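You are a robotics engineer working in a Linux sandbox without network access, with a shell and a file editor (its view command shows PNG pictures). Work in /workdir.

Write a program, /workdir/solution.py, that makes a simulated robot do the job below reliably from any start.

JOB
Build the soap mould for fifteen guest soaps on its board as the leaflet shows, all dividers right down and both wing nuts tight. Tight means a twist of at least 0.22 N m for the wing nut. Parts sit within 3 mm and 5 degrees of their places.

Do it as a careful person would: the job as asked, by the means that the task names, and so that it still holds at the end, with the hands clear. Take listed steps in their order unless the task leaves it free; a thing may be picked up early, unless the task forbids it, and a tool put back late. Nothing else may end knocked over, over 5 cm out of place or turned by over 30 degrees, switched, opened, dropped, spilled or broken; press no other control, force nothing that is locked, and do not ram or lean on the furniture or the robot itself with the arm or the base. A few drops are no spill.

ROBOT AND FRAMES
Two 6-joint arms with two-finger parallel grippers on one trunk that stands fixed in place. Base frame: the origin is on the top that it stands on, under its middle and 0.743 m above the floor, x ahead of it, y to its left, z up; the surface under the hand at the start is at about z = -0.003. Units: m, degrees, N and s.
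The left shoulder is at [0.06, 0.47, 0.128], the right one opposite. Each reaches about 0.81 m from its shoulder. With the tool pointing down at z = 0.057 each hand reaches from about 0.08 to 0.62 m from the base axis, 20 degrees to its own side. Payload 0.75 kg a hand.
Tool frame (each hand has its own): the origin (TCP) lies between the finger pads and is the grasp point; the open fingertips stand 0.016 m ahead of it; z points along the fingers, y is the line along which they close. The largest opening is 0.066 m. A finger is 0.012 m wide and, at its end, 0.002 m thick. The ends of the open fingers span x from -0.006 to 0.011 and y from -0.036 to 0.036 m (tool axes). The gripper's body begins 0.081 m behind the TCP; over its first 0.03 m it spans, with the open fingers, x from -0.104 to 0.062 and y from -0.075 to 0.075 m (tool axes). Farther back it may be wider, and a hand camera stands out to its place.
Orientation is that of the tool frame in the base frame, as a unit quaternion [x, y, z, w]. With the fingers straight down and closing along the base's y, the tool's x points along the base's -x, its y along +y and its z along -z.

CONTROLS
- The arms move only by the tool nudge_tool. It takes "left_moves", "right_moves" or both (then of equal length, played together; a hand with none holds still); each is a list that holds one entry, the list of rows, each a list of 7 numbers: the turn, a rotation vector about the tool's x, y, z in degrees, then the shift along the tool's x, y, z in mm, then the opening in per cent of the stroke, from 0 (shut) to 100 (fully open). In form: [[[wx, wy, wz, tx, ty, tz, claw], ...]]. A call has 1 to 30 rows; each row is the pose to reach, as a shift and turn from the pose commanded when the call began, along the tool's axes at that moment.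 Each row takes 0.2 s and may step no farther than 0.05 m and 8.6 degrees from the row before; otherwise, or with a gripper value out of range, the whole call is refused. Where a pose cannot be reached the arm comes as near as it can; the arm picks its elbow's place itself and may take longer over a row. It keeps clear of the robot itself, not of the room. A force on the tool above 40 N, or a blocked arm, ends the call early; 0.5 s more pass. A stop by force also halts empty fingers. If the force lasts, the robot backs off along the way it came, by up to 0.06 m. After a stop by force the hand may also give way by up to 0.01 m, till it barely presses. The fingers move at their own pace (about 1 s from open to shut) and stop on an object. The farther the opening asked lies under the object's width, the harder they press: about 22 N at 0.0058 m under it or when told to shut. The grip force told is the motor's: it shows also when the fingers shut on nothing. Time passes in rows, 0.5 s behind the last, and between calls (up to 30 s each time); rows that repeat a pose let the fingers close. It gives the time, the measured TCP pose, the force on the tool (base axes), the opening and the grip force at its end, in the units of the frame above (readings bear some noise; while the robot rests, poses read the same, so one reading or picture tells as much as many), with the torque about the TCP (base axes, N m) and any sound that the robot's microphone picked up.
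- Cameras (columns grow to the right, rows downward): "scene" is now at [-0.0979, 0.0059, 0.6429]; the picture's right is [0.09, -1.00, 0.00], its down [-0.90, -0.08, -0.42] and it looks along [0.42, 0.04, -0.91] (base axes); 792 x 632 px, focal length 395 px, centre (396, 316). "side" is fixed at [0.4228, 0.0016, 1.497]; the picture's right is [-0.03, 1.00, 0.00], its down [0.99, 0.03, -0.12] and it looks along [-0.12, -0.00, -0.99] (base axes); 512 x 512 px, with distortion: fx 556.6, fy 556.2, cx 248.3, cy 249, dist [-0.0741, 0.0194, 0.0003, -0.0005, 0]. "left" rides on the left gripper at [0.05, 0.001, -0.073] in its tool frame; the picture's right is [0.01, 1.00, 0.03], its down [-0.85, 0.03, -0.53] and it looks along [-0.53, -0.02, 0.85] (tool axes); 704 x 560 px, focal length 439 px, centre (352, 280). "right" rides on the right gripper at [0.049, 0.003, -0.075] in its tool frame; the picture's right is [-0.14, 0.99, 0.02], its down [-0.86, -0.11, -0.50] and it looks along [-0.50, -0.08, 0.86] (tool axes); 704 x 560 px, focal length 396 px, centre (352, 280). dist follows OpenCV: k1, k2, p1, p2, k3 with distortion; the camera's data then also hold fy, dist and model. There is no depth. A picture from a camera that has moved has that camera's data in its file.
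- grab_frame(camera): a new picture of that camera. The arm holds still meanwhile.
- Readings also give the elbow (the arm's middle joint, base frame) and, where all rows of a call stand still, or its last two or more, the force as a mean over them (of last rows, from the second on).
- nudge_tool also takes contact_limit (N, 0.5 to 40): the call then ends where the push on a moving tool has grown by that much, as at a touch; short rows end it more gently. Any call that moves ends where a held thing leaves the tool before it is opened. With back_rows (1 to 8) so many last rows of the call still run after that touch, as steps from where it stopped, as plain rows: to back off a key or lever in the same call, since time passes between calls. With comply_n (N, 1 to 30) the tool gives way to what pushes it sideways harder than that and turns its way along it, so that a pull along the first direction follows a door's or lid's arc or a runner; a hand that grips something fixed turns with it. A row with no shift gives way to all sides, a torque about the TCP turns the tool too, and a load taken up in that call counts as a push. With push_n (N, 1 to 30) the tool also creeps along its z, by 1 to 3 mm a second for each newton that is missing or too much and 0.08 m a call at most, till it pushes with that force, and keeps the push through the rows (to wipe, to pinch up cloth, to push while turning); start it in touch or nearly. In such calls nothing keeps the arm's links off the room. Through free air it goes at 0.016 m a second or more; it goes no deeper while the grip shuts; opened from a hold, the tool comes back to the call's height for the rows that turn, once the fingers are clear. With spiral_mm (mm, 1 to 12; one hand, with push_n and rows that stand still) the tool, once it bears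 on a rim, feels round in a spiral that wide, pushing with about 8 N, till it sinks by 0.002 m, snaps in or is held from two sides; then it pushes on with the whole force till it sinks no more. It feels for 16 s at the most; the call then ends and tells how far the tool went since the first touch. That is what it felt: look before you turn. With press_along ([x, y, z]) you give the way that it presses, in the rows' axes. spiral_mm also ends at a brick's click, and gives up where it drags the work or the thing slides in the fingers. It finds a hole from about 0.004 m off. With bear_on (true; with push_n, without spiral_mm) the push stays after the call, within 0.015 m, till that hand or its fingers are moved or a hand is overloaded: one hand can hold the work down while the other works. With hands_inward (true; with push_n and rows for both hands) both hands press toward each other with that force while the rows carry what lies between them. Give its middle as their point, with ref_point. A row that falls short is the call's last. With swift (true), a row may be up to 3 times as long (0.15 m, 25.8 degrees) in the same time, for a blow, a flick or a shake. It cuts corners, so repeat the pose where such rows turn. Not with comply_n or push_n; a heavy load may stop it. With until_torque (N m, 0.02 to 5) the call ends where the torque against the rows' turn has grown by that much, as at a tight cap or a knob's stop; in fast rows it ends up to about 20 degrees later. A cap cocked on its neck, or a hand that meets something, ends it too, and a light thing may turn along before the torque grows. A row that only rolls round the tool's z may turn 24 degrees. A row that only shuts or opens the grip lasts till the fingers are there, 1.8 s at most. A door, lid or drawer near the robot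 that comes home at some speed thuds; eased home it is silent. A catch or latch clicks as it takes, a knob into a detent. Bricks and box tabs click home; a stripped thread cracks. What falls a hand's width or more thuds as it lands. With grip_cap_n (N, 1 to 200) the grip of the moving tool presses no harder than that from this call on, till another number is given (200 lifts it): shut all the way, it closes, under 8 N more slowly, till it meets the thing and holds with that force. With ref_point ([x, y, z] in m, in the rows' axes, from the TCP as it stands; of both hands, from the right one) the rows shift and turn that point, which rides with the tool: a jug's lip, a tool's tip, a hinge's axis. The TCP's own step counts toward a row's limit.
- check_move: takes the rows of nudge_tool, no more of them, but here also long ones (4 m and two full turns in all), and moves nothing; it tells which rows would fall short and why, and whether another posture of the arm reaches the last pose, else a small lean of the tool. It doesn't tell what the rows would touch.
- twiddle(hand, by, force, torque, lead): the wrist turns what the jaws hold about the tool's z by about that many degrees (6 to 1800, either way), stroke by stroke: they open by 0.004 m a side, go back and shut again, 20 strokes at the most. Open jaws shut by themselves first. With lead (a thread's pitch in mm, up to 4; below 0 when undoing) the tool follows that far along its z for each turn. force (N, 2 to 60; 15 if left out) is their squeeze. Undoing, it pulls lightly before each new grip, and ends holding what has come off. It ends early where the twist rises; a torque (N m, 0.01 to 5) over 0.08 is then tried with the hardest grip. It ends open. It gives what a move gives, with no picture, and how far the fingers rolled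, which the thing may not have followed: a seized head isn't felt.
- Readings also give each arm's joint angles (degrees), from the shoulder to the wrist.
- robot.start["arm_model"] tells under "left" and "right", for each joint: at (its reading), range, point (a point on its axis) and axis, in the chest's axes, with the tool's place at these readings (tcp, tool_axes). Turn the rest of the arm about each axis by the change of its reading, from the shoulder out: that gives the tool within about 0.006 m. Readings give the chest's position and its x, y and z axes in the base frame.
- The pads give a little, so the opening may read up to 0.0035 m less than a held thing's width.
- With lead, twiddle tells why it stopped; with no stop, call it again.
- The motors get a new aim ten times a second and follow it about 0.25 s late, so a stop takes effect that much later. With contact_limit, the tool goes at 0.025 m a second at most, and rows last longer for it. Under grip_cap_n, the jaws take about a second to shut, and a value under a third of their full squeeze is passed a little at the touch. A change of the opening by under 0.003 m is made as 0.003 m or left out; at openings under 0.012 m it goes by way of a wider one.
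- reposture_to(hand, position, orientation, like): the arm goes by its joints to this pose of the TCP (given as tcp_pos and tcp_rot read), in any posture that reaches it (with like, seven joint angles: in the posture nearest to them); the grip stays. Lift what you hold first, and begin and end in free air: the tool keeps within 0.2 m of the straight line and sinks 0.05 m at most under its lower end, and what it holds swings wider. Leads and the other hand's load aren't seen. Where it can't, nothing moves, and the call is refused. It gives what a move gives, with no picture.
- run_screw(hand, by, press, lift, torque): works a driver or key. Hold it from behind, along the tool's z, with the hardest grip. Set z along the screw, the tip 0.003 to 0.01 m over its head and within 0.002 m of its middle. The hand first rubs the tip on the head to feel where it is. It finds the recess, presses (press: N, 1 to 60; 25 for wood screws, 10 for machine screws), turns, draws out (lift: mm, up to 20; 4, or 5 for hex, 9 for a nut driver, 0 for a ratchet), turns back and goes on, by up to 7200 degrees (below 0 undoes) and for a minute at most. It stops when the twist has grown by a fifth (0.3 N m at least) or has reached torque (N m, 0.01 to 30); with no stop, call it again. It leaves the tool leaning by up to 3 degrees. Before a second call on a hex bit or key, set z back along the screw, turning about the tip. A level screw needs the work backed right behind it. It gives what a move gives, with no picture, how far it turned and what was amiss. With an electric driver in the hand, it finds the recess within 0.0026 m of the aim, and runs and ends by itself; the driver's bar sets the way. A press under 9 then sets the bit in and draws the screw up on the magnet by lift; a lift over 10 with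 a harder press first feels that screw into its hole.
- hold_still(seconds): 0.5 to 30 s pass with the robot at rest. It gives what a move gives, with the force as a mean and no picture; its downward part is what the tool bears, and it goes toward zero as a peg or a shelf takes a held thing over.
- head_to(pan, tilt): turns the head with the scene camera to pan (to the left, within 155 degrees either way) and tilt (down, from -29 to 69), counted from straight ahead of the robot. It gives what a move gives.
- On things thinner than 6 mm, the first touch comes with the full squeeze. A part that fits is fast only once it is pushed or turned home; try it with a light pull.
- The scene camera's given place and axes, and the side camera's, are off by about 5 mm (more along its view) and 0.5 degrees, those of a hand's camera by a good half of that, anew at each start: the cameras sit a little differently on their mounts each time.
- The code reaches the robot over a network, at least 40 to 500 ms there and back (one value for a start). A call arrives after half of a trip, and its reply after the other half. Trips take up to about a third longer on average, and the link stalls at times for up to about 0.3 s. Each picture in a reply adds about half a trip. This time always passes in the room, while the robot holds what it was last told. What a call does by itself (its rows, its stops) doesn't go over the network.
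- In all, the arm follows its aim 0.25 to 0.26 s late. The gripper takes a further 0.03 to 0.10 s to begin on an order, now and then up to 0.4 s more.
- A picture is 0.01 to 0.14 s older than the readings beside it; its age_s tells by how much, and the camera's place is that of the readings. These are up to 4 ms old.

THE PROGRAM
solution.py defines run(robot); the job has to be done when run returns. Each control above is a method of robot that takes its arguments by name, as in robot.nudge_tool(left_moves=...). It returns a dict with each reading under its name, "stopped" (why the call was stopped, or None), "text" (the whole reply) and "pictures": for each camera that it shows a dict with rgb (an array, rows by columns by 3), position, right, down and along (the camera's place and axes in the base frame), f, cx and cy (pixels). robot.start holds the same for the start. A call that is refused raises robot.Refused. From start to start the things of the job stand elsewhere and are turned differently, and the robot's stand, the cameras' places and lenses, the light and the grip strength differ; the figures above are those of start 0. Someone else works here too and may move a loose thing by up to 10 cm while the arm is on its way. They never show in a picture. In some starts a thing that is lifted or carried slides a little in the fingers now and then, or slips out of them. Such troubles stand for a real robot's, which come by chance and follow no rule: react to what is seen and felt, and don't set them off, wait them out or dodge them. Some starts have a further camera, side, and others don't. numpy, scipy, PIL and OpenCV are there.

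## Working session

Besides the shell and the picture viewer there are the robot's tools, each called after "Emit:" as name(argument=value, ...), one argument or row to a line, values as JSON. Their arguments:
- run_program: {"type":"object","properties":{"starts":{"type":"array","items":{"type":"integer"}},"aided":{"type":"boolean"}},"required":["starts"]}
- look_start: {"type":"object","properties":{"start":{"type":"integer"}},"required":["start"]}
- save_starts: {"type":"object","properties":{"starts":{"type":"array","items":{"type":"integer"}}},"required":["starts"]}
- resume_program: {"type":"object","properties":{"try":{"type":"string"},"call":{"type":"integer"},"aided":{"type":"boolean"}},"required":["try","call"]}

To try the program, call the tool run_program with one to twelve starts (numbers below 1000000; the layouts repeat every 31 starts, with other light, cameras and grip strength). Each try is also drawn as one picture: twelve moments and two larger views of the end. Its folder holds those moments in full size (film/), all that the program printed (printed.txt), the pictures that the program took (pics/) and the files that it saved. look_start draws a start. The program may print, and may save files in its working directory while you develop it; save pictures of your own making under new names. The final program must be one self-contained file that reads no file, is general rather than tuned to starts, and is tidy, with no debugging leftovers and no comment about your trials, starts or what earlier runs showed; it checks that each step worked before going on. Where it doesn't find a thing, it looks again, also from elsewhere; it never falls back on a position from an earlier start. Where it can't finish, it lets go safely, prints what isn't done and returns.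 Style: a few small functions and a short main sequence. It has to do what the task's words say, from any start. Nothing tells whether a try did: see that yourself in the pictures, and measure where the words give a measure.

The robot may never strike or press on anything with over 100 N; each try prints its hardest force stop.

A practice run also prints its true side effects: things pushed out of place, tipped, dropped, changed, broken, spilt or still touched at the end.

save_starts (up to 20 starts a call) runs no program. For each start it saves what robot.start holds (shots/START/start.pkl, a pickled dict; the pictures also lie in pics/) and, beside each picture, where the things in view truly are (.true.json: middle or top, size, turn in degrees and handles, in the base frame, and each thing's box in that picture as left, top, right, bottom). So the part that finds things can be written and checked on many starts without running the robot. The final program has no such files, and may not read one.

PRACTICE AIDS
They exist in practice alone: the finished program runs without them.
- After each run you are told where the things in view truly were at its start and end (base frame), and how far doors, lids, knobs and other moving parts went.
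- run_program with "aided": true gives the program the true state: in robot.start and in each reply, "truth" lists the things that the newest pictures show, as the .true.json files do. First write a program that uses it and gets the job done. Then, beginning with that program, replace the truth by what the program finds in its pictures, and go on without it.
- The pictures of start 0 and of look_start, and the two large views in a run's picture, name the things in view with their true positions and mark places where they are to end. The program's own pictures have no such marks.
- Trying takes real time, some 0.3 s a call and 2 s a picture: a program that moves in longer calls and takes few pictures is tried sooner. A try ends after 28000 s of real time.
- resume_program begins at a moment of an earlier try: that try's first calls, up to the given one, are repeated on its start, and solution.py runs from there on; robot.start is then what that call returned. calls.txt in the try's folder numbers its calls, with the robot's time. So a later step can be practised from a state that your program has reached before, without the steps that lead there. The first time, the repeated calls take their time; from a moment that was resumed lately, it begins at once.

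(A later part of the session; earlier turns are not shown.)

Emit:
run_program(
  starts=[1014,1015,1016,1017,1018,1019,1020,1024,1027,1028,1030,1041],
)

```text
start 1014: the program ran to its end; ended at 2558 s after 1417 calls; force stops 0; side effects: none; picture: runs/056_start1014/film.png
truly, at the start (base frame, m): long wall middle [0.319, 0.212, 0.013], turned 10.0 degrees; end wall middle [0.425, -0.06, 0.013], turned -86.0 degrees; long wall middle [0.338, 0.261, 0.013], turned 5.0 degrees; end wall middle [0.46, 0.111, 0.013], turned 77.0 degrees; long divider middle [0.357, -0.238, 0.02], turned 6.0 degrees; long divider middle [0.361, -0.274, 0.02], turned 6.0 degrees; short divider middle [0.365, -0.31, 0.02], turned 6.0 degrees; short divider middle [0.369, -0.346, 0.02], turned 6.0 degrees; short divider middle [0.372, -0.381, 0.02], turned 6.0 degrees; short divider middle [0.376, -0.417, 0.02], turned 6.0 degrees; clamp bar middle [0.148, 0.178, 0.001], turned -5.0 degrees; clamp bar middle [0.323, 0.42, 0.001], turned 109.0 degrees; wing nut middle [0.273, 0.32, -0.003], turned -75.0 degrees; wing nut middle [0.217, 0.345, -0.003], turned 28.0 degrees; leaflet middle [0.625, 0.102, 0.123], turned -87.0 degrees
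truly, at the end (base frame, m): long wall middle [0.375, -0.01, 0.029], turned -84.0 degrees; end wall middle [0.321, -0.128, 0.029], turned -174.0 degrees; long wall middle [0.243, -0.023, 0.029], turned 96.0 degrees; end wall middle [0.298, 0.095, 0.029], turned 6.0 degrees; long divider middle [0.328, -0.014, 0.032], turned -84.0 degrees; long divider middle [0.29, -0.019, 0.032], turned -84.0 degrees; short divider middle [0.302, 0.048, 0.032], turned 6.0 degrees; short divider middle [0.307, 0.005, 0.032], turned 6.0 degrees; short divider middle [0.311, -0.038, 0.032], turned 6.0 degrees; short divider middle [0.316, -0.081, 0.032], turned 6.0 degrees; clamp bar middle [0.322, -0.144, 0.053], turned -84.0 degrees; clamp bar middle [0.296, 0.11, 0.053], turned -84.0 degrees; wing nut middle [0.322, -0.143, 0.073], turned 149.0 degrees; wing nut middle [0.296, 0.109, 0.073], turned 158.0 degrees
Trying again: the left arm has no free way.
The mould is built and both wing nuts are tight.

start 1015: the program ran to its end; ended at 3275 s after 1827 calls; force stops 0; side effects: none; picture: runs/056_start1015/film.png
truly, at the start (base frame, m): long wall middle [0.392, 0.145, 0.014], turned -17.0 degrees; end wall middle [0.123, 0.079, 0.014], turned -90.0 degrees; long wall middle [0.373, 0.227, 0.014], turned -6.0 degrees; end wall middle [0.441, -0.214, 0.014], turned -76.0 degrees; long divider middle [0.275, -0.283, 0.022], turned -8.0 degrees; long divider middle [0.276, -0.318, 0.022], turned -8.0 degrees; short divider middle [0.265, -0.354, 0.022], turned -8.0 degrees; short divider middle [0.259, -0.39, 0.022], turned -8.0 degrees; short divider middle [0.254, -0.425, 0.022], turned -8.0 degrees; short divider middle [0.249, -0.461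, 0.022], turned -8.0 degrees; clamp bar middle [0.483, 0.352, 0.002], turned 178.0 degrees; clamp bar middle [0.114, 0.328, 0.002], turned -82.0 degrees; wing nut middle [0.222, 0.171, -0.001], turned -129.0 degrees; wing nut middle [0.283, 0.337, -0.001], turned 115.0 degrees; leaflet middle [0.626, -0.1, 0.125], turned -96.0 degrees; cornflower jar middle [0.545, -0.552, 0.048], turned -135.0 degrees
truly, at the end (base frame, m): long wall middle [0.349, -0.066, 0.03], turned -99.0 degrees; end wall middle [0.301, 0.054, 0.03], turned -8.0 degrees; long wall middle [0.218, -0.047, 0.03], turned 81.0 degrees; end wall middle [0.267, -0.168, 0.03], turned 172.0 degrees; long divider middle [0.303, -0.059, 0.034], turned -99.0 degrees; long divider middle [0.265, -0.053, 0.034], turned 81.0 degrees; short divider middle [0.294, 0.007, 0.034], turned -9.0 degrees; short divider middle [0.287, -0.035, 0.034], turned 171.0 degrees; short divider middle [0.281, -0.078, 0.034], turned 171.0 degrees; short divider middle [0.274, -0.12, 0.034], turned 171.0 degrees; clamp bar middle [0.302, 0.068, 0.054], turned 82.0 degrees; clamp bar middle [0.264, -0.182, 0.054], turned 81.0 degrees; wing nut middle [0.265, -0.182, 0.075], turned 44.0 degrees; wing nut middle [0.302, 0.069, 0.075], turned 132.0 degrees; cornflower jar middle [0.545, -0.552, 0.048], turned -135.0 degrees; soap flake jar middle [0.588, -0.647, 0.048], turned -92.0 degrees
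Trying again: the part is no longer where it was.
The mould is built and both wing nuts are tight.

start 1016: the program ran to its end; ended at 3075 s after 1427 calls; force stops 0; side effects: none; picture: runs/056_start1016/film.png
truly, at the start (base frame, m): long wall middle [0.358, 0.142, 0.018], turned 14.0 degrees; end wall middle [0.476, -0.02, 0.018], turned 69.0 degrees; long wall middle [0.331, 0.199, 0.018], turned 12.0 degrees; end wall middle [0.462, -0.165, 0.018], turned 92.0 degrees; long divider middle [0.357, -0.301, 0.026], turned 4.0 degrees; long divider middle [0.36, -0.337, 0.026], turned 4.0 degrees; short divider middle [0.372, -0.372, 0.026], turned 4.0 degrees; short divider middle [0.366, -0.408, 0.026], turned 4.0 degrees; short divider middle [0.369, -0.444, 0.026], turned 4.0 degrees; short divider middle [0.371, -0.48, 0.026], turned 4.0 degrees; clamp bar middle [0.43, 0.283, 0.006], turned -90.0 degrees; clamp bar middle [0.326, 0.396, 0.006], turned -87.0 degrees; wing nut middle [0.077, 0.082, 0.002], turned 168.0 degrees; wing nut middle [0.21, 0.275, 0.002], turned 125.0 degrees; cornflower jar middle [0.666, -0.488, 0.052], turned -103.0 degrees
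truly, at the end (base frame, m): long wall middle [0.381, -0.073, 0.034], turned -85.0 degrees; end wall middle [0.307, 0.033, 0.034], turned 5.0 degrees; long wall middle [0.249, -0.083, 0.034], turned 94.0 degrees; end wall middle [0.325, -0.19, 0.034], turned -176.0 degrees; long divider middle [0.335, -0.076, 0.038], turned 95.0 degrees; long divider middle [0.296, -0.08, 0.038], turned 95.0 degrees; short divider middle [0.311, -0.014, 0.038], turned 5.0 degrees; short divider middle [0.314, -0.057, 0.038], turned 4.0 degrees; short divider middle [0.317, -0.1, 0.038], turned 4.0 degrees; short divider middle [0.321, -0.143, 0.038], turned -175.0 degrees; clamp bar middle [0.325, -0.206, 0.058], turned 95.0 degrees; clamp bar middle [0.305, 0.048, 0.058], turned 95.0 degrees; wing nut middle [0.325, -0.205, 0.079], turned -36.0 degrees; wing nut middle [0.305, 0.048, 0.079], turned -32.0 degrees; cornflower jar middle [0.666, -0.488, 0.052], turned -103.0 degrees
The mould is built and both wing nuts are tight.

start 1017: the program ran to its end; ended at 2522 s after 1389 calls; force stops 0; side effects: none; picture: runs/056_start1017/film.png
truly, at the start (base frame, m): long wall middle [0.382, 0.203, 0.017], turned -1.0 degrees; end wall middle [0.5, 0.101, 0.017], turned 82.0 degrees; long wall middle [0.361, 0.252, 0.017], turned -4.0 degrees; end wall middle [0.446, -0.17, 0.017], turned -60.0 degrees; long divider middle [0.312, -0.238, 0.024], turned -2.0 degrees; long divider middle [0.311, -0.274, 0.024], turned -2.0 degrees; short divider middle [0.31, -0.31, 0.024], turned -2.0 degrees; short divider middle [0.31, -0.346, 0.024], turned -2.0 degrees; short divider middle [0.309, -0.382, 0.024], turned -2.0 degrees; short divider middle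 [0.308, -0.418, 0.024], turned -2.0 degrees; clamp bar middle [0.376, 0.307, 0.005], turned -104.0 degrees; clamp bar middle [0.346, 0.435, 0.005], turned 97.0 degrees; wing nut middle [0.235, 0.335, 0.001], turned -75.0 degrees; wing nut middle [0.441, 0.353, 0.001], turned 22.0 degrees; leaflet middle [0.627, -0.139, 0.127], turned -90.0 degrees
truly, at the end (base frame, m): long wall middle [0.36, -0.015, 0.033], turned -91.0 degrees; end wall middle [0.297, 0.099, 0.033], turned -2.0 degrees; long wall middle [0.227, -0.011, 0.033], turned 88.0 degrees; end wall middle [0.291, -0.125, 0.033], turned 178.0 degrees; long divider middle [0.313, -0.013, 0.036], turned -92.0 degrees; long divider middle [0.274, -0.012, 0.036], turned 88.0 degrees; short divider middle [0.296, 0.052, 0.036], turned -1.0 degrees; short divider middle [0.295, 0.009, 0.036], turned 178.0 degrees; short divider middle [0.294, -0.034, 0.036], turned -2.0 degrees; short divider middle [0.292, -0.077, 0.036], turned 178.0 degrees; clamp bar middle [0.291, -0.14, 0.056], turned -92.0 degrees; clamp bar middle [0.297, 0.114, 0.056], turned -91.0 degrees; wing nut middle [0.29, -0.14, 0.077], turned 137.0 degrees; wing nut middle [0.297, 0.114, 0.077], turned -35.0 degrees; cornflower jar middle [0.634, -0.414, 0.051], turned -47.0 degrees
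The mould is built and both wing nuts are tight.

start 1018: the program ran to its end; ended at 3575 s after 1628 calls; force stops 0; side effects: none; picture: runs/056_start1018/film.png
truly, at the start (base frame, m): long wall middle [0.455, 0.316, 0.021], turned -10.0 degrees; end wall middle [0.518, 0.129, 0.021], turned -152.0 degrees; long wall middle [0.413, 0.388, 0.021], turned -4.0 degrees; end wall middle [0.466, -0.187, 0.021], turned 92.0 degrees; long divider middle [0.323, -0.12, 0.029], turned -8.0 degrees; long divider middle [0.331, -0.157, 0.029], turned -8.0 degrees; short divider middle [0.325, -0.193, 0.029], turned -8.0 degrees; short divider middle [0.32, -0.228, 0.029], turned -8.0 degrees; short divider middle [0.315, -0.264, 0.029], turned -8.0 degrees; short divider middle [0.31, -0.3, 0.029], turned -8.0 degrees; clamp bar middle [0.475, 0.481, 0.009], turned 74.0 degrees; clamp bar middle [0.489, 0.586, 0.009], turned -93.0 degrees; wing nut middle [0.224, 0.383, 0.005], turned -115.0 degrees; wing nut middle [0.257, 0.559, 0.005], turned 150.0 degrees; leaflet middle [0.674, 0.057, 0.131], turned -98.0 degrees
truly, at the end (base frame, m): long wall middle [0.409, 0.095, 0.037], turned -99.0 degrees; end wall middle [0.359, 0.216, 0.037], turned -8.0 degrees; long wall middle [0.278, 0.114, 0.037], turned 82.0 degrees; end wall middle [0.327, -0.006, 0.037], turned 172.0 degrees; long divider middle [0.363, 0.103, 0.041], turned -98.0 degrees; long divider middle [0.324, 0.108, 0.041], turned 82.0 degrees; short divider middle [0.353, 0.169, 0.041], turned 172.0 degrees; short divider middle [0.346, 0.127, 0.041], turned 172.0 degrees; short divider middle [0.34, 0.084, 0.041], turned 172.0 degrees; short divider middle [0.334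, 0.042, 0.041], turned -8.0 degrees; clamp bar middle [0.325, -0.022, 0.061], turned -99.0 degrees; clamp bar middle [0.363, 0.231, 0.061], turned 82.0 degrees; wing nut middle [0.325, -0.021, 0.082], turned 161.0 degrees; wing nut middle [0.362, 0.23, 0.082], turned 122.0 degrees; soap flake jar middle [0.646, -0.472, 0.055], turned -139.0 degrees
The mould is built and both wing nuts are tight.

start 1019: the program ran to its end; ended at 2626 s after 2556 calls; force stops 0; side effects: none; picture: runs/056_start1019/film.png
truly, at the start (base frame, m): long wall middle [0.262, 0.245, 0.018], turned 13.0 degrees; end wall middle [0.385, -0.155, 0.018], turned 4.0 degrees; long wall middle [0.299, 0.333, 0.018], turned 27.0 degrees; end wall middle [0.353, 0.12, 0.018], turned -75.0 degrees; long divider middle [0.321, -0.201, 0.025], turned 13.0 degrees; long divider middle [0.329, -0.236, 0.025], turned 13.0 degrees; short divider middle [0.337, -0.271, 0.025], turned 13.0 degrees; short divider middle [0.345, -0.307, 0.025], turned 13.0 degrees; short divider middle [0.353, -0.342, 0.025], turned 13.0 degrees; short divider middle [0.361, -0.377, 0.025], turned 13.0 degrees; clamp bar middle [0.235, 0.359, 0.006], turned -71.0 degrees; clamp bar middle [0.223, 0.413, 0.006], turned -69.0 degrees; wing nut middle [0.091, 0.097, 0.002], turned 167.0 degrees; wing nut middle [0.079, 0.256, 0.002], turned -34.0 degrees; leaflet middle [0.577, 0.086, 0.128], turned -77.0 degrees; cornflower jar middle [0.694, -0.261, 0.052], turned -66.0 degrees
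truly, at the end (base frame, m): long wall middle [0.312, 0.028, 0.034], turned -77.0 degrees; end wall middle [0.272, -0.096, 0.034], turned -167.0 degrees; long wall middle [0.183, -0.001, 0.034], turned 103.0 degrees; end wall middle [0.223, 0.122, 0.034], turned 13.0 degrees; long divider middle [0.267, 0.018, 0.037], turned 103.0 degrees; long divider middle [0.229, 0.009, 0.037], turned -77.0 degrees; short divider middle [0.234, 0.077, 0.037], turned 12.0 degrees; short divider middle [0.243, 0.035, 0.037], turned 12.0 degrees; short divider middle [0.252, -0.007, 0.037], turned 13.0 degrees; short divider middle [0.262, -0.049, 0.037], turned -168.0 degrees; clamp bar middle [0.276, -0.111, 0.057], turned -77.0 degrees; clamp bar middle [0.221, 0.136, 0.058], turned -78.0 degrees; wing nut middle [0.276, -0.111, 0.078], turned 148.0 degrees; wing nut middle [0.22, 0.137, 0.078], turned 5.0 degrees
The mould is built and both wing nuts are tight.

start 1020: the program ran to its end; ended at 2832 s after 1700 calls; force stops 1, the hardest at 43 N; side effects: none; picture: runs/056_start1020/film.png
truly, at the start (base frame, m): long wall middle [0.27, 0.135, 0.017], turned -4.0 degrees; end wall middle [0.439, 0.008, 0.017], turned 5.0 degrees; long wall middle [0.298, 0.19, 0.017], turned 2.0 degrees; end wall middle [0.423, -0.37, 0.017], turned -116.0 degrees; long divider middle [0.28, -0.334, 0.025], turned -3.0 degrees; long divider middle [0.278, -0.37, 0.025], turned -3.0 degrees; short divider middle [0.27, -0.406, 0.025], turned -3.0 degrees; short divider middle [0.293, -0.442, 0.025], turned -3.0 degrees; short divider middle [0.272, -0.478, 0.025], turned -3.0 degrees; short divider middle [0.27, -0.514, 0.025], turned -3.0 degrees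; clamp bar middle [0.022, 0.325, 0.005], turned 64.0 degrees; clamp bar middle [0.361, 0.356, 0.005], turned -162.0 degrees; wing nut middle [0.275, 0.283, 0.005], turned -96.0 degrees; wing nut middle [0.196, 0.283, 0.002], turned 154.0 degrees; cornflower jar middle [0.624, -0.486, 0.051], turned -107.0 degrees; soap flake jar middle [0.61, -0.669, 0.051], turned -155.0 degrees
truly, at the end (base frame, m): long wall middle [0.333, -0.112, 0.033], turned -93.0 degrees; end wall middle [0.274, 0.003, 0.033], turned -3.0 degrees; long wall middle [0.201, -0.105, 0.033], turned 87.0 degrees; end wall middle [0.262, -0.221, 0.033], turned 177.0 degrees; long divider middle [0.287, -0.109, 0.037], turned -93.0 degrees; long divider middle [0.248, -0.107, 0.037], turned 87.0 degrees; short divider middle [0.272, -0.044, 0.037], turned 177.0 degrees; short divider middle [0.269, -0.087, 0.037], turned 177.0 degrees; short divider middle [0.267, -0.129, 0.037], turned 177.0 degrees; short divider middle [0.264, -0.173, 0.037], turned 177.0 degrees; clamp bar middle [0.26, -0.236, 0.057], turned -93.0 degrees; clamp bar middle [0.275, 0.018, 0.057], turned -94.0 degrees; wing nut middle [0.26, -0.235, 0.078], turned 128.0 degrees; wing nut middle [0.274, 0.019, 0.078], turned -42.0 degrees; cornflower jar middle [0.624, -0.486, 0.051], turned -107.0 degrees
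Trying again: stopped in row 6 (left hand): the held thing left the tool; the commanded pose is now the measured one.
The mould is built and both wing nuts are tight.

start 1024: the program ran to its end; ended at 2988 s after 2337 calls; force stops 0; side effects: none; picture: runs/056_start1024/film.png
truly, at the start (base frame, m): long wall middle [0.363, 0.206, 0.018], turned -9.0 degrees; end wall middle [0.431, 0.107, 0.018], turned 129.0 degrees; long wall middle [0.336, 0.272, 0.018], turned -176.0 degrees; end wall middle [0.484, -0.03, 0.018], turned -99.0 degrees; long divider middle [0.314, -0.236, 0.025], turned -2.0 degrees; long divider middle [0.312, -0.272, 0.025], turned -2.0 degrees; short divider middle [0.311, -0.308, 0.025], turned -2.0 degrees; short divider middle [0.31, -0.344, 0.025], turned -2.0 degrees; short divider middle [0.309, -0.38, 0.025], turned -2.0 degrees; short divider middle [0.308, -0.416, 0.025], turned -2.0 degrees; clamp bar middle [0.499, 0.406, 0.006], turned 80.0 degrees; clamp bar middle [0.273, 0.462, 0.006], turned -30.0 degrees; wing nut middle [0.193, 0.125, 0.002], turned 89.0 degrees; wing nut middle [0.052, 0.26, 0.002], turned 64.0 degrees; leaflet middle [0.643, -0.032, 0.128], turned -91.0 degrees; cornflower jar middle [0.652, -0.413, 0.052], turned -31.0 degrees
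truly, at the end (base frame, m): long wall middle [0.362, -0.012, 0.034], turned -92.0 degrees; end wall middle [0.3, 0.102, 0.034], turned -2.0 degrees; long wall middle [0.23, -0.008, 0.034], turned 88.0 degrees; end wall middle [0.293, -0.122, 0.034], turned 178.0 degrees; long divider middle [0.316, -0.01, 0.037], turned 88.0 degrees; long divider middle [0.277, -0.009, 0.037], turned 88.0 degrees; short divider middle [0.299, 0.055, 0.037], turned -2.0 degrees; short divider middle [0.298, 0.012, 0.037], turned 178.0 degrees; short divider middle [0.296, -0.031, 0.037], turned 178.0 degrees; short divider middle [0.295, -0.074, 0.037], turned -2.0 degrees; clamp bar middle [0.292, -0.137, 0.058], turned 88.0 degrees; clamp bar middle [0.301, 0.117, 0.058], turned 87.0 degrees; wing nut middle [0.292, -0.138, 0.079], turned -36.0 degrees; wing nut middle [0.3, 0.116, 0.079], turned -37.0 degrees; cornflower jar middle [0.652, -0.413, 0.052], turned -31.0 degrees
The mould is built and both wing nuts are tight.

start 1027: the program ran to its end; ended at 2621 s after 1756 calls; force stops 0; side effects: none; picture: runs/056_start1027/film.png
truly, at the start (base frame, m): long wall middle [0.085, 0.29, 0.014], turned 14.0 degrees; end wall middle [0.514, -0.142, 0.014], turned 92.0 degrees; long wall middle [0.129, 0.102, 0.014], turned -174.0 degrees; end wall middle [0.458, -0.193, 0.014], turned -54.0 degrees; long divider middle [0.351, -0.291, 0.022], turned 6.0 degrees; long divider middle [0.355, -0.327, 0.022], turned 6.0 degrees; short divider middle [0.359, -0.362, 0.022], turned 6.0 degrees; short divider middle [0.362, -0.398, 0.022], turned 6.0 degrees; short divider middle [0.369, -0.433, 0.022], turned 6.0 degrees; short divider middle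 [0.342, -0.471, 0.022], turned 6.0 degrees; clamp bar middle [0.362, 0.218, 0.002], turned -83.0 degrees; clamp bar middle [0.351, 0.407, 0.002], turned -100.0 degrees; wing nut middle [0.242, 0.232, -0.002], turned 27.0 degrees; wing nut middle [0.231, 0.385, -0.002], turned 60.0 degrees; leaflet middle [0.629, 0.045, 0.124], turned -86.0 degrees
truly, at the end (base frame, m): long wall middle [0.237, -0.076, 0.03], turned 96.0 degrees; end wall middle [0.292, 0.043, 0.03], turned 6.0 degrees; long wall middle [0.369, -0.062, 0.03], turned -84.0 degrees; end wall middle [0.314, -0.181, 0.03], turned -174.0 degrees; long divider middle [0.322, -0.066, 0.034], turned 96.0 degrees; long divider middle [0.284, -0.071, 0.034], turned 96.0 degrees; short divider middle [0.297, -0.004, 0.034], turned 6.0 degrees; short divider middle [0.301, -0.047, 0.034], turned -175.0 degrees; short divider middle [0.305, -0.09, 0.034], turned 6.0 degrees; short divider middle [0.31, -0.133, 0.034], turned 5.0 degrees; clamp bar middle [0.316, -0.195, 0.054], turned 96.0 degrees; clamp bar middle [0.29, 0.057, 0.054], turned -84.0 degrees; wing nut middle [0.316, -0.196, 0.075], turned 135.0 degrees; wing nut middle [0.29, 0.057, 0.075], turned -29.0 degrees
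Trying again: stopped in row 7 (right hand): the held thing left the tool; the commanded pose is now the measured one.
The mould is built and both wing nuts are tight.

start 1028: the program ran to its end; ended at 2555 s after 1565 calls; force stops 0; side effects: none; picture: runs/056_start1028/film.png
truly, at the start (base frame, m): long wall middle [0.317, 0.139, 0.02], turned 9.0 degrees; end wall middle [0.421, -0.042, 0.02], turned 95.0 degrees; long wall middle [0.347, 0.193, 0.02], turned 11.0 degrees; end wall middle [0.464, -0.18, 0.02], turned 139.0 degrees; long divider middle [0.33, -0.301, 0.028], turned 8.0 degrees; long divider middle [0.335, -0.337, 0.028], turned 8.0 degrees; short divider middle [0.34, -0.372, 0.028], turned 8.0 degrees; short divider middle [0.345, -0.408, 0.028], turned 8.0 degrees; short divider middle [0.354, -0.441, 0.028], turned 8.0 degrees; short divider middle [0.355, -0.479, 0.028], turned 8.0 degrees; clamp bar middle [0.406, 0.248, 0.008], turned -81.0 degrees; clamp bar middle [0.299, 0.403, 0.008], turned -141.0 degrees; wing nut middle [0.086, 0.054, 0.004], turned 170.0 degrees; wing nut middle [0.245, 0.25, 0.004], turned -127.0 degrees; cornflower jar middle [0.654, -0.454, 0.054], turned -60.0 degrees; leaflet middle [0.604, -0.035, 0.13], turned -82.0 degrees
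truly, at the end (base frame, m): long wall middle [0.339, -0.072, 0.036], turned -82.0 degrees; end wall middle [0.257, 0.03, 0.036], turned 8.0 degrees; long wall middle [0.208, -0.091, 0.036], turned 98.0 degrees; end wall middle [0.289, -0.192, 0.036], turned -172.0 degrees; long divider middle [0.292, -0.078, 0.04], turned -82.0 degrees; long divider middle [0.254, -0.084, 0.04], turned 98.0 degrees; short divider middle [0.264, -0.017, 0.04], turned 8.0 degrees; short divider middle [0.27, -0.059, 0.04], turned 8.0 degrees; short divider middle [0.276, -0.102, 0.04], turned 8.0 degrees; short divider middle [0.282, -0.144, 0.04], turned 8.0 degrees; clamp bar middle [0.292, -0.207, 0.06], turned 98.0 degrees; clamp bar middle [0.256, 0.045, 0.06], turned -82.0 degrees; wing nut middle [0.291, -0.208, 0.081], turned -31.0 degrees; wing nut middle [0.256, 0.044, 0.081], turned 152.0 degrees; cornflower jar middle [0.654, -0.454, 0.054], turned -60.0 degrees
The mould is built and both wing nuts are tight.

start 1030: the program ran to its end; ended at 5290 s after 2194 calls; force stops 0; side effects: none; picture: runs/056_start1030/film.png
truly, at the start (base frame, m): long wall middle [0.461, 0.114, 0.02], turned 83.0 degrees; end wall middle [0.534, 0.208, 0.02], turned -86.0 degrees; long wall middle [0.272, 0.335, 0.02], turned 0.0 degrees; end wall middle [0.439, -0.144, 0.02], turned -2.0 degrees; long divider middle [0.324, -0.183, 0.028], turned -5.0 degrees; long divider middle [0.321, -0.219, 0.028], turned -5.0 degrees; short divider middle [0.319, -0.255, 0.028], turned -5.0 degrees; short divider middle [0.316, -0.291, 0.028], turned -5.0 degrees; short divider middle [0.313, -0.327, 0.028], turned -5.0 degrees; short divider middle [0.31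, -0.363, 0.028], turned -5.0 degrees; clamp bar middle [0.465, 0.372, 0.008], turned -96.0 degrees; clamp bar middle [0.42, 0.495, 0.008], turned 83.0 degrees; wing nut middle [0.313, 0.246, 0.005], turned 117.0 degrees; wing nut middle [0.294, 0.389, 0.005], turned -117.0 degrees; leaflet middle [0.654, 0.051, 0.13], turned -95.0 degrees
truly, at the end (base frame, m): long wall middle [0.383, 0.037, 0.036], turned -94.0 degrees; end wall middle [0.325, 0.154, 0.036], turned -4.0 degrees; long wall middle [0.251, 0.048, 0.036], turned 86.0 degrees; end wall middle [0.309, -0.07, 0.036], turned 175.0 degrees; long divider middle [0.337, 0.041, 0.04], turned 86.0 degrees; long divider middle [0.298, 0.044, 0.04], turned 86.0 degrees; short divider middle [0.322, 0.107, 0.04], turned 176.0 degrees; short divider middle [0.319, 0.064, 0.04], turned -4.0 degrees; short divider middle [0.316, 0.021, 0.04], turned 176.0 degrees; short divider middle [0.313, -0.022, 0.04], turned -4.0 degrees; clamp bar middle [0.308, -0.084, 0.06], turned 85.0 degrees; clamp bar middle [0.327, 0.17, 0.06], turned 86.0 degrees; wing nut middle [0.307, -0.084, 0.081], turned -8.0 degrees; wing nut middle [0.327, 0.169, 0.087], turned -3.0 degrees; cornflower jar middle [0.61, -0.411, 0.054], turned -65.0 degrees; soap flake jar middle [0.645, -0.527, 0.054], turned -65.0 degrees
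Trying again: stopped in row 6 (left hand): the held thing left the tool; the commanded pose is now the measured one.
Trying again: stopped in row 8 (left hand): the held thing left the tool; the commanded pose is now the measured one.
Trying again: the part is no longer in the hand.
Trying again: the part is no longer in the hand.
Trying again: no wing nut is to be found.
Trying again: no wing nut is to be found.
Trying again: no wing nut is to be found.
Trying again: no wing nut is to be found.
Trying again: no wing nut is to be found.
Trying again: no wing nut is to be found.
Trying again: no wing nut is to be found.
Trying again: no wing nut is to be found.
Given up: no wing nut is to be found.
Not done: wing nut

start 1041: the program ran to its end; ended at 2765 s after 1552 calls; force stops 0; side effects: none; picture: runs/056_start1041/film.png
truly, at the start (base frame, m): long wall middle [0.183, -0.031, 0.015], turned -92.0 degrees; end wall middle [0.524, 0.189, 0.015], turned 81.0 degrees; long wall middle [0.12, 0.176, 0.015], turned -6.0 degrees; end wall middle [0.061, -0.179, 0.015], turned -169.0 degrees; long divider middle [0.293, -0.278, 0.022], turned -4.0 degrees; long divider middle [0.291, -0.314, 0.022], turned -4.0 degrees; short divider middle [0.288, -0.35, 0.022], turned -4.0 degrees; short divider middle [0.286, -0.386, 0.022], turned -4.0 degrees; short divider middle [0.283, -0.422, 0.022], turned -4.0 degrees; short divider middle [0.281, -0.458, 0.022], turned -4.0 degrees; clamp bar middle [0.399, 0.186, 0.003], turned -40.0 degrees; clamp bar middle [0.521, 0.402, 0.003], turned -69.0 degrees; wing nut middle [0.225, 0.23, -0.001], turned 100.0 degrees; wing nut middle [0.347, 0.299, -0.001], turned -73.0 degrees
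truly, at the end (base frame, m): long wall middle [0.218, -0.047, 0.031], turned 86.0 degrees; end wall middle [0.291, 0.06, 0.031], turned -4.0 degrees; long wall middle [0.35, -0.056, 0.031], turned -94.0 degrees; end wall middle [0.276, -0.163, 0.031], turned 176.0 degrees; long divider middle [0.303, -0.053, 0.034], turned 86.0 degrees; long divider middle [0.264, -0.05, 0.034], turned 86.0 degrees; short divider middle [0.288, 0.013, 0.034], turned 176.0 degrees; short divider middle [0.285, -0.03, 0.034], turned 176.0 degrees; short divider middle [0.282, -0.073, 0.035], turned 176.0 degrees; short divider middle [0.279, -0.115, 0.035], turned 176.0 degrees; clamp bar middle [0.274, -0.178, 0.055], turned -94.0 degrees; clamp bar middle [0.292, 0.075, 0.055], turned 86.0 degrees; wing nut middle [0.275, -0.179, 0.076], turned -43.0 degrees; wing nut middle [0.292, 0.075, 0.076], turned 139.0 degrees; cornflower jar middle [0.634, -0.447, 0.049], turned -36.0 degrees; soap flake jar middle [0.631, -0.615, 0.049], turned -165.0 degrees
Trying again: the left arm has no free way.
Trying again: the left arm has no free way.
The mould is built and both wing nuts are tight.
```

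```bash
cd /workdir && cmp solution.py final2.py && wc -l solution.py && ls src && tail -40 runs/056_start1030/printed.txt && ls runs/056_start1030/pics | tail -40
```

```text
1814 solution.py
a_geo.py
b_shape.py
c_parts.py
d_fit.py
d_zfind.py
e_kin.py
f_arm.py
g_look.py
h_plan.py
i_move.py
j_nuts.py
k_main.py
Trying again: stopped in row 6 (left hand): the held thing left the tool; the commanded pose is now the measured one.
Trying again: stopped in row 8 (left hand): the held thing left the tool; the commanded pose is now the measured one.
Trying again: the part is no longer in the hand.
Trying again: the part is no longer in the hand.
Trying again: no wing nut is to be found.
Trying again: no wing nut is to be found.
Trying again: no wing nut is to be found.
Trying again: no wing nut is to be found.
Trying again: no wing nut is to be found.
Trying again: no wing nut is to be found.
Trying again: no wing nut is to be found.
Trying again: no wing nut is to be found.
Given up: no wing nut is to be found.
Not done: wing nut
912_right.json
912_right.png
914_left.json
914_left.png
915_right.json
915_right.png
917_left.json
917_left.png
918_right.json
918_right.png
920_left.json
920_left.png
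921_right.json
921_right.png
923_left.json
923_left.png
924_right.json
924_right.png
926_left.json
926_left.png
927_right.json
927_right.png
930_left.json
930_left.png
931_right.json
931_right.png
935_left.json
935_left.png
938_left.json
938_left.png
981_left.json
981_left.png
992_right.json
992_right.png
993_left.json
993_left.png
997_right.json
997_right.png
998_left.json
998_left.png
```

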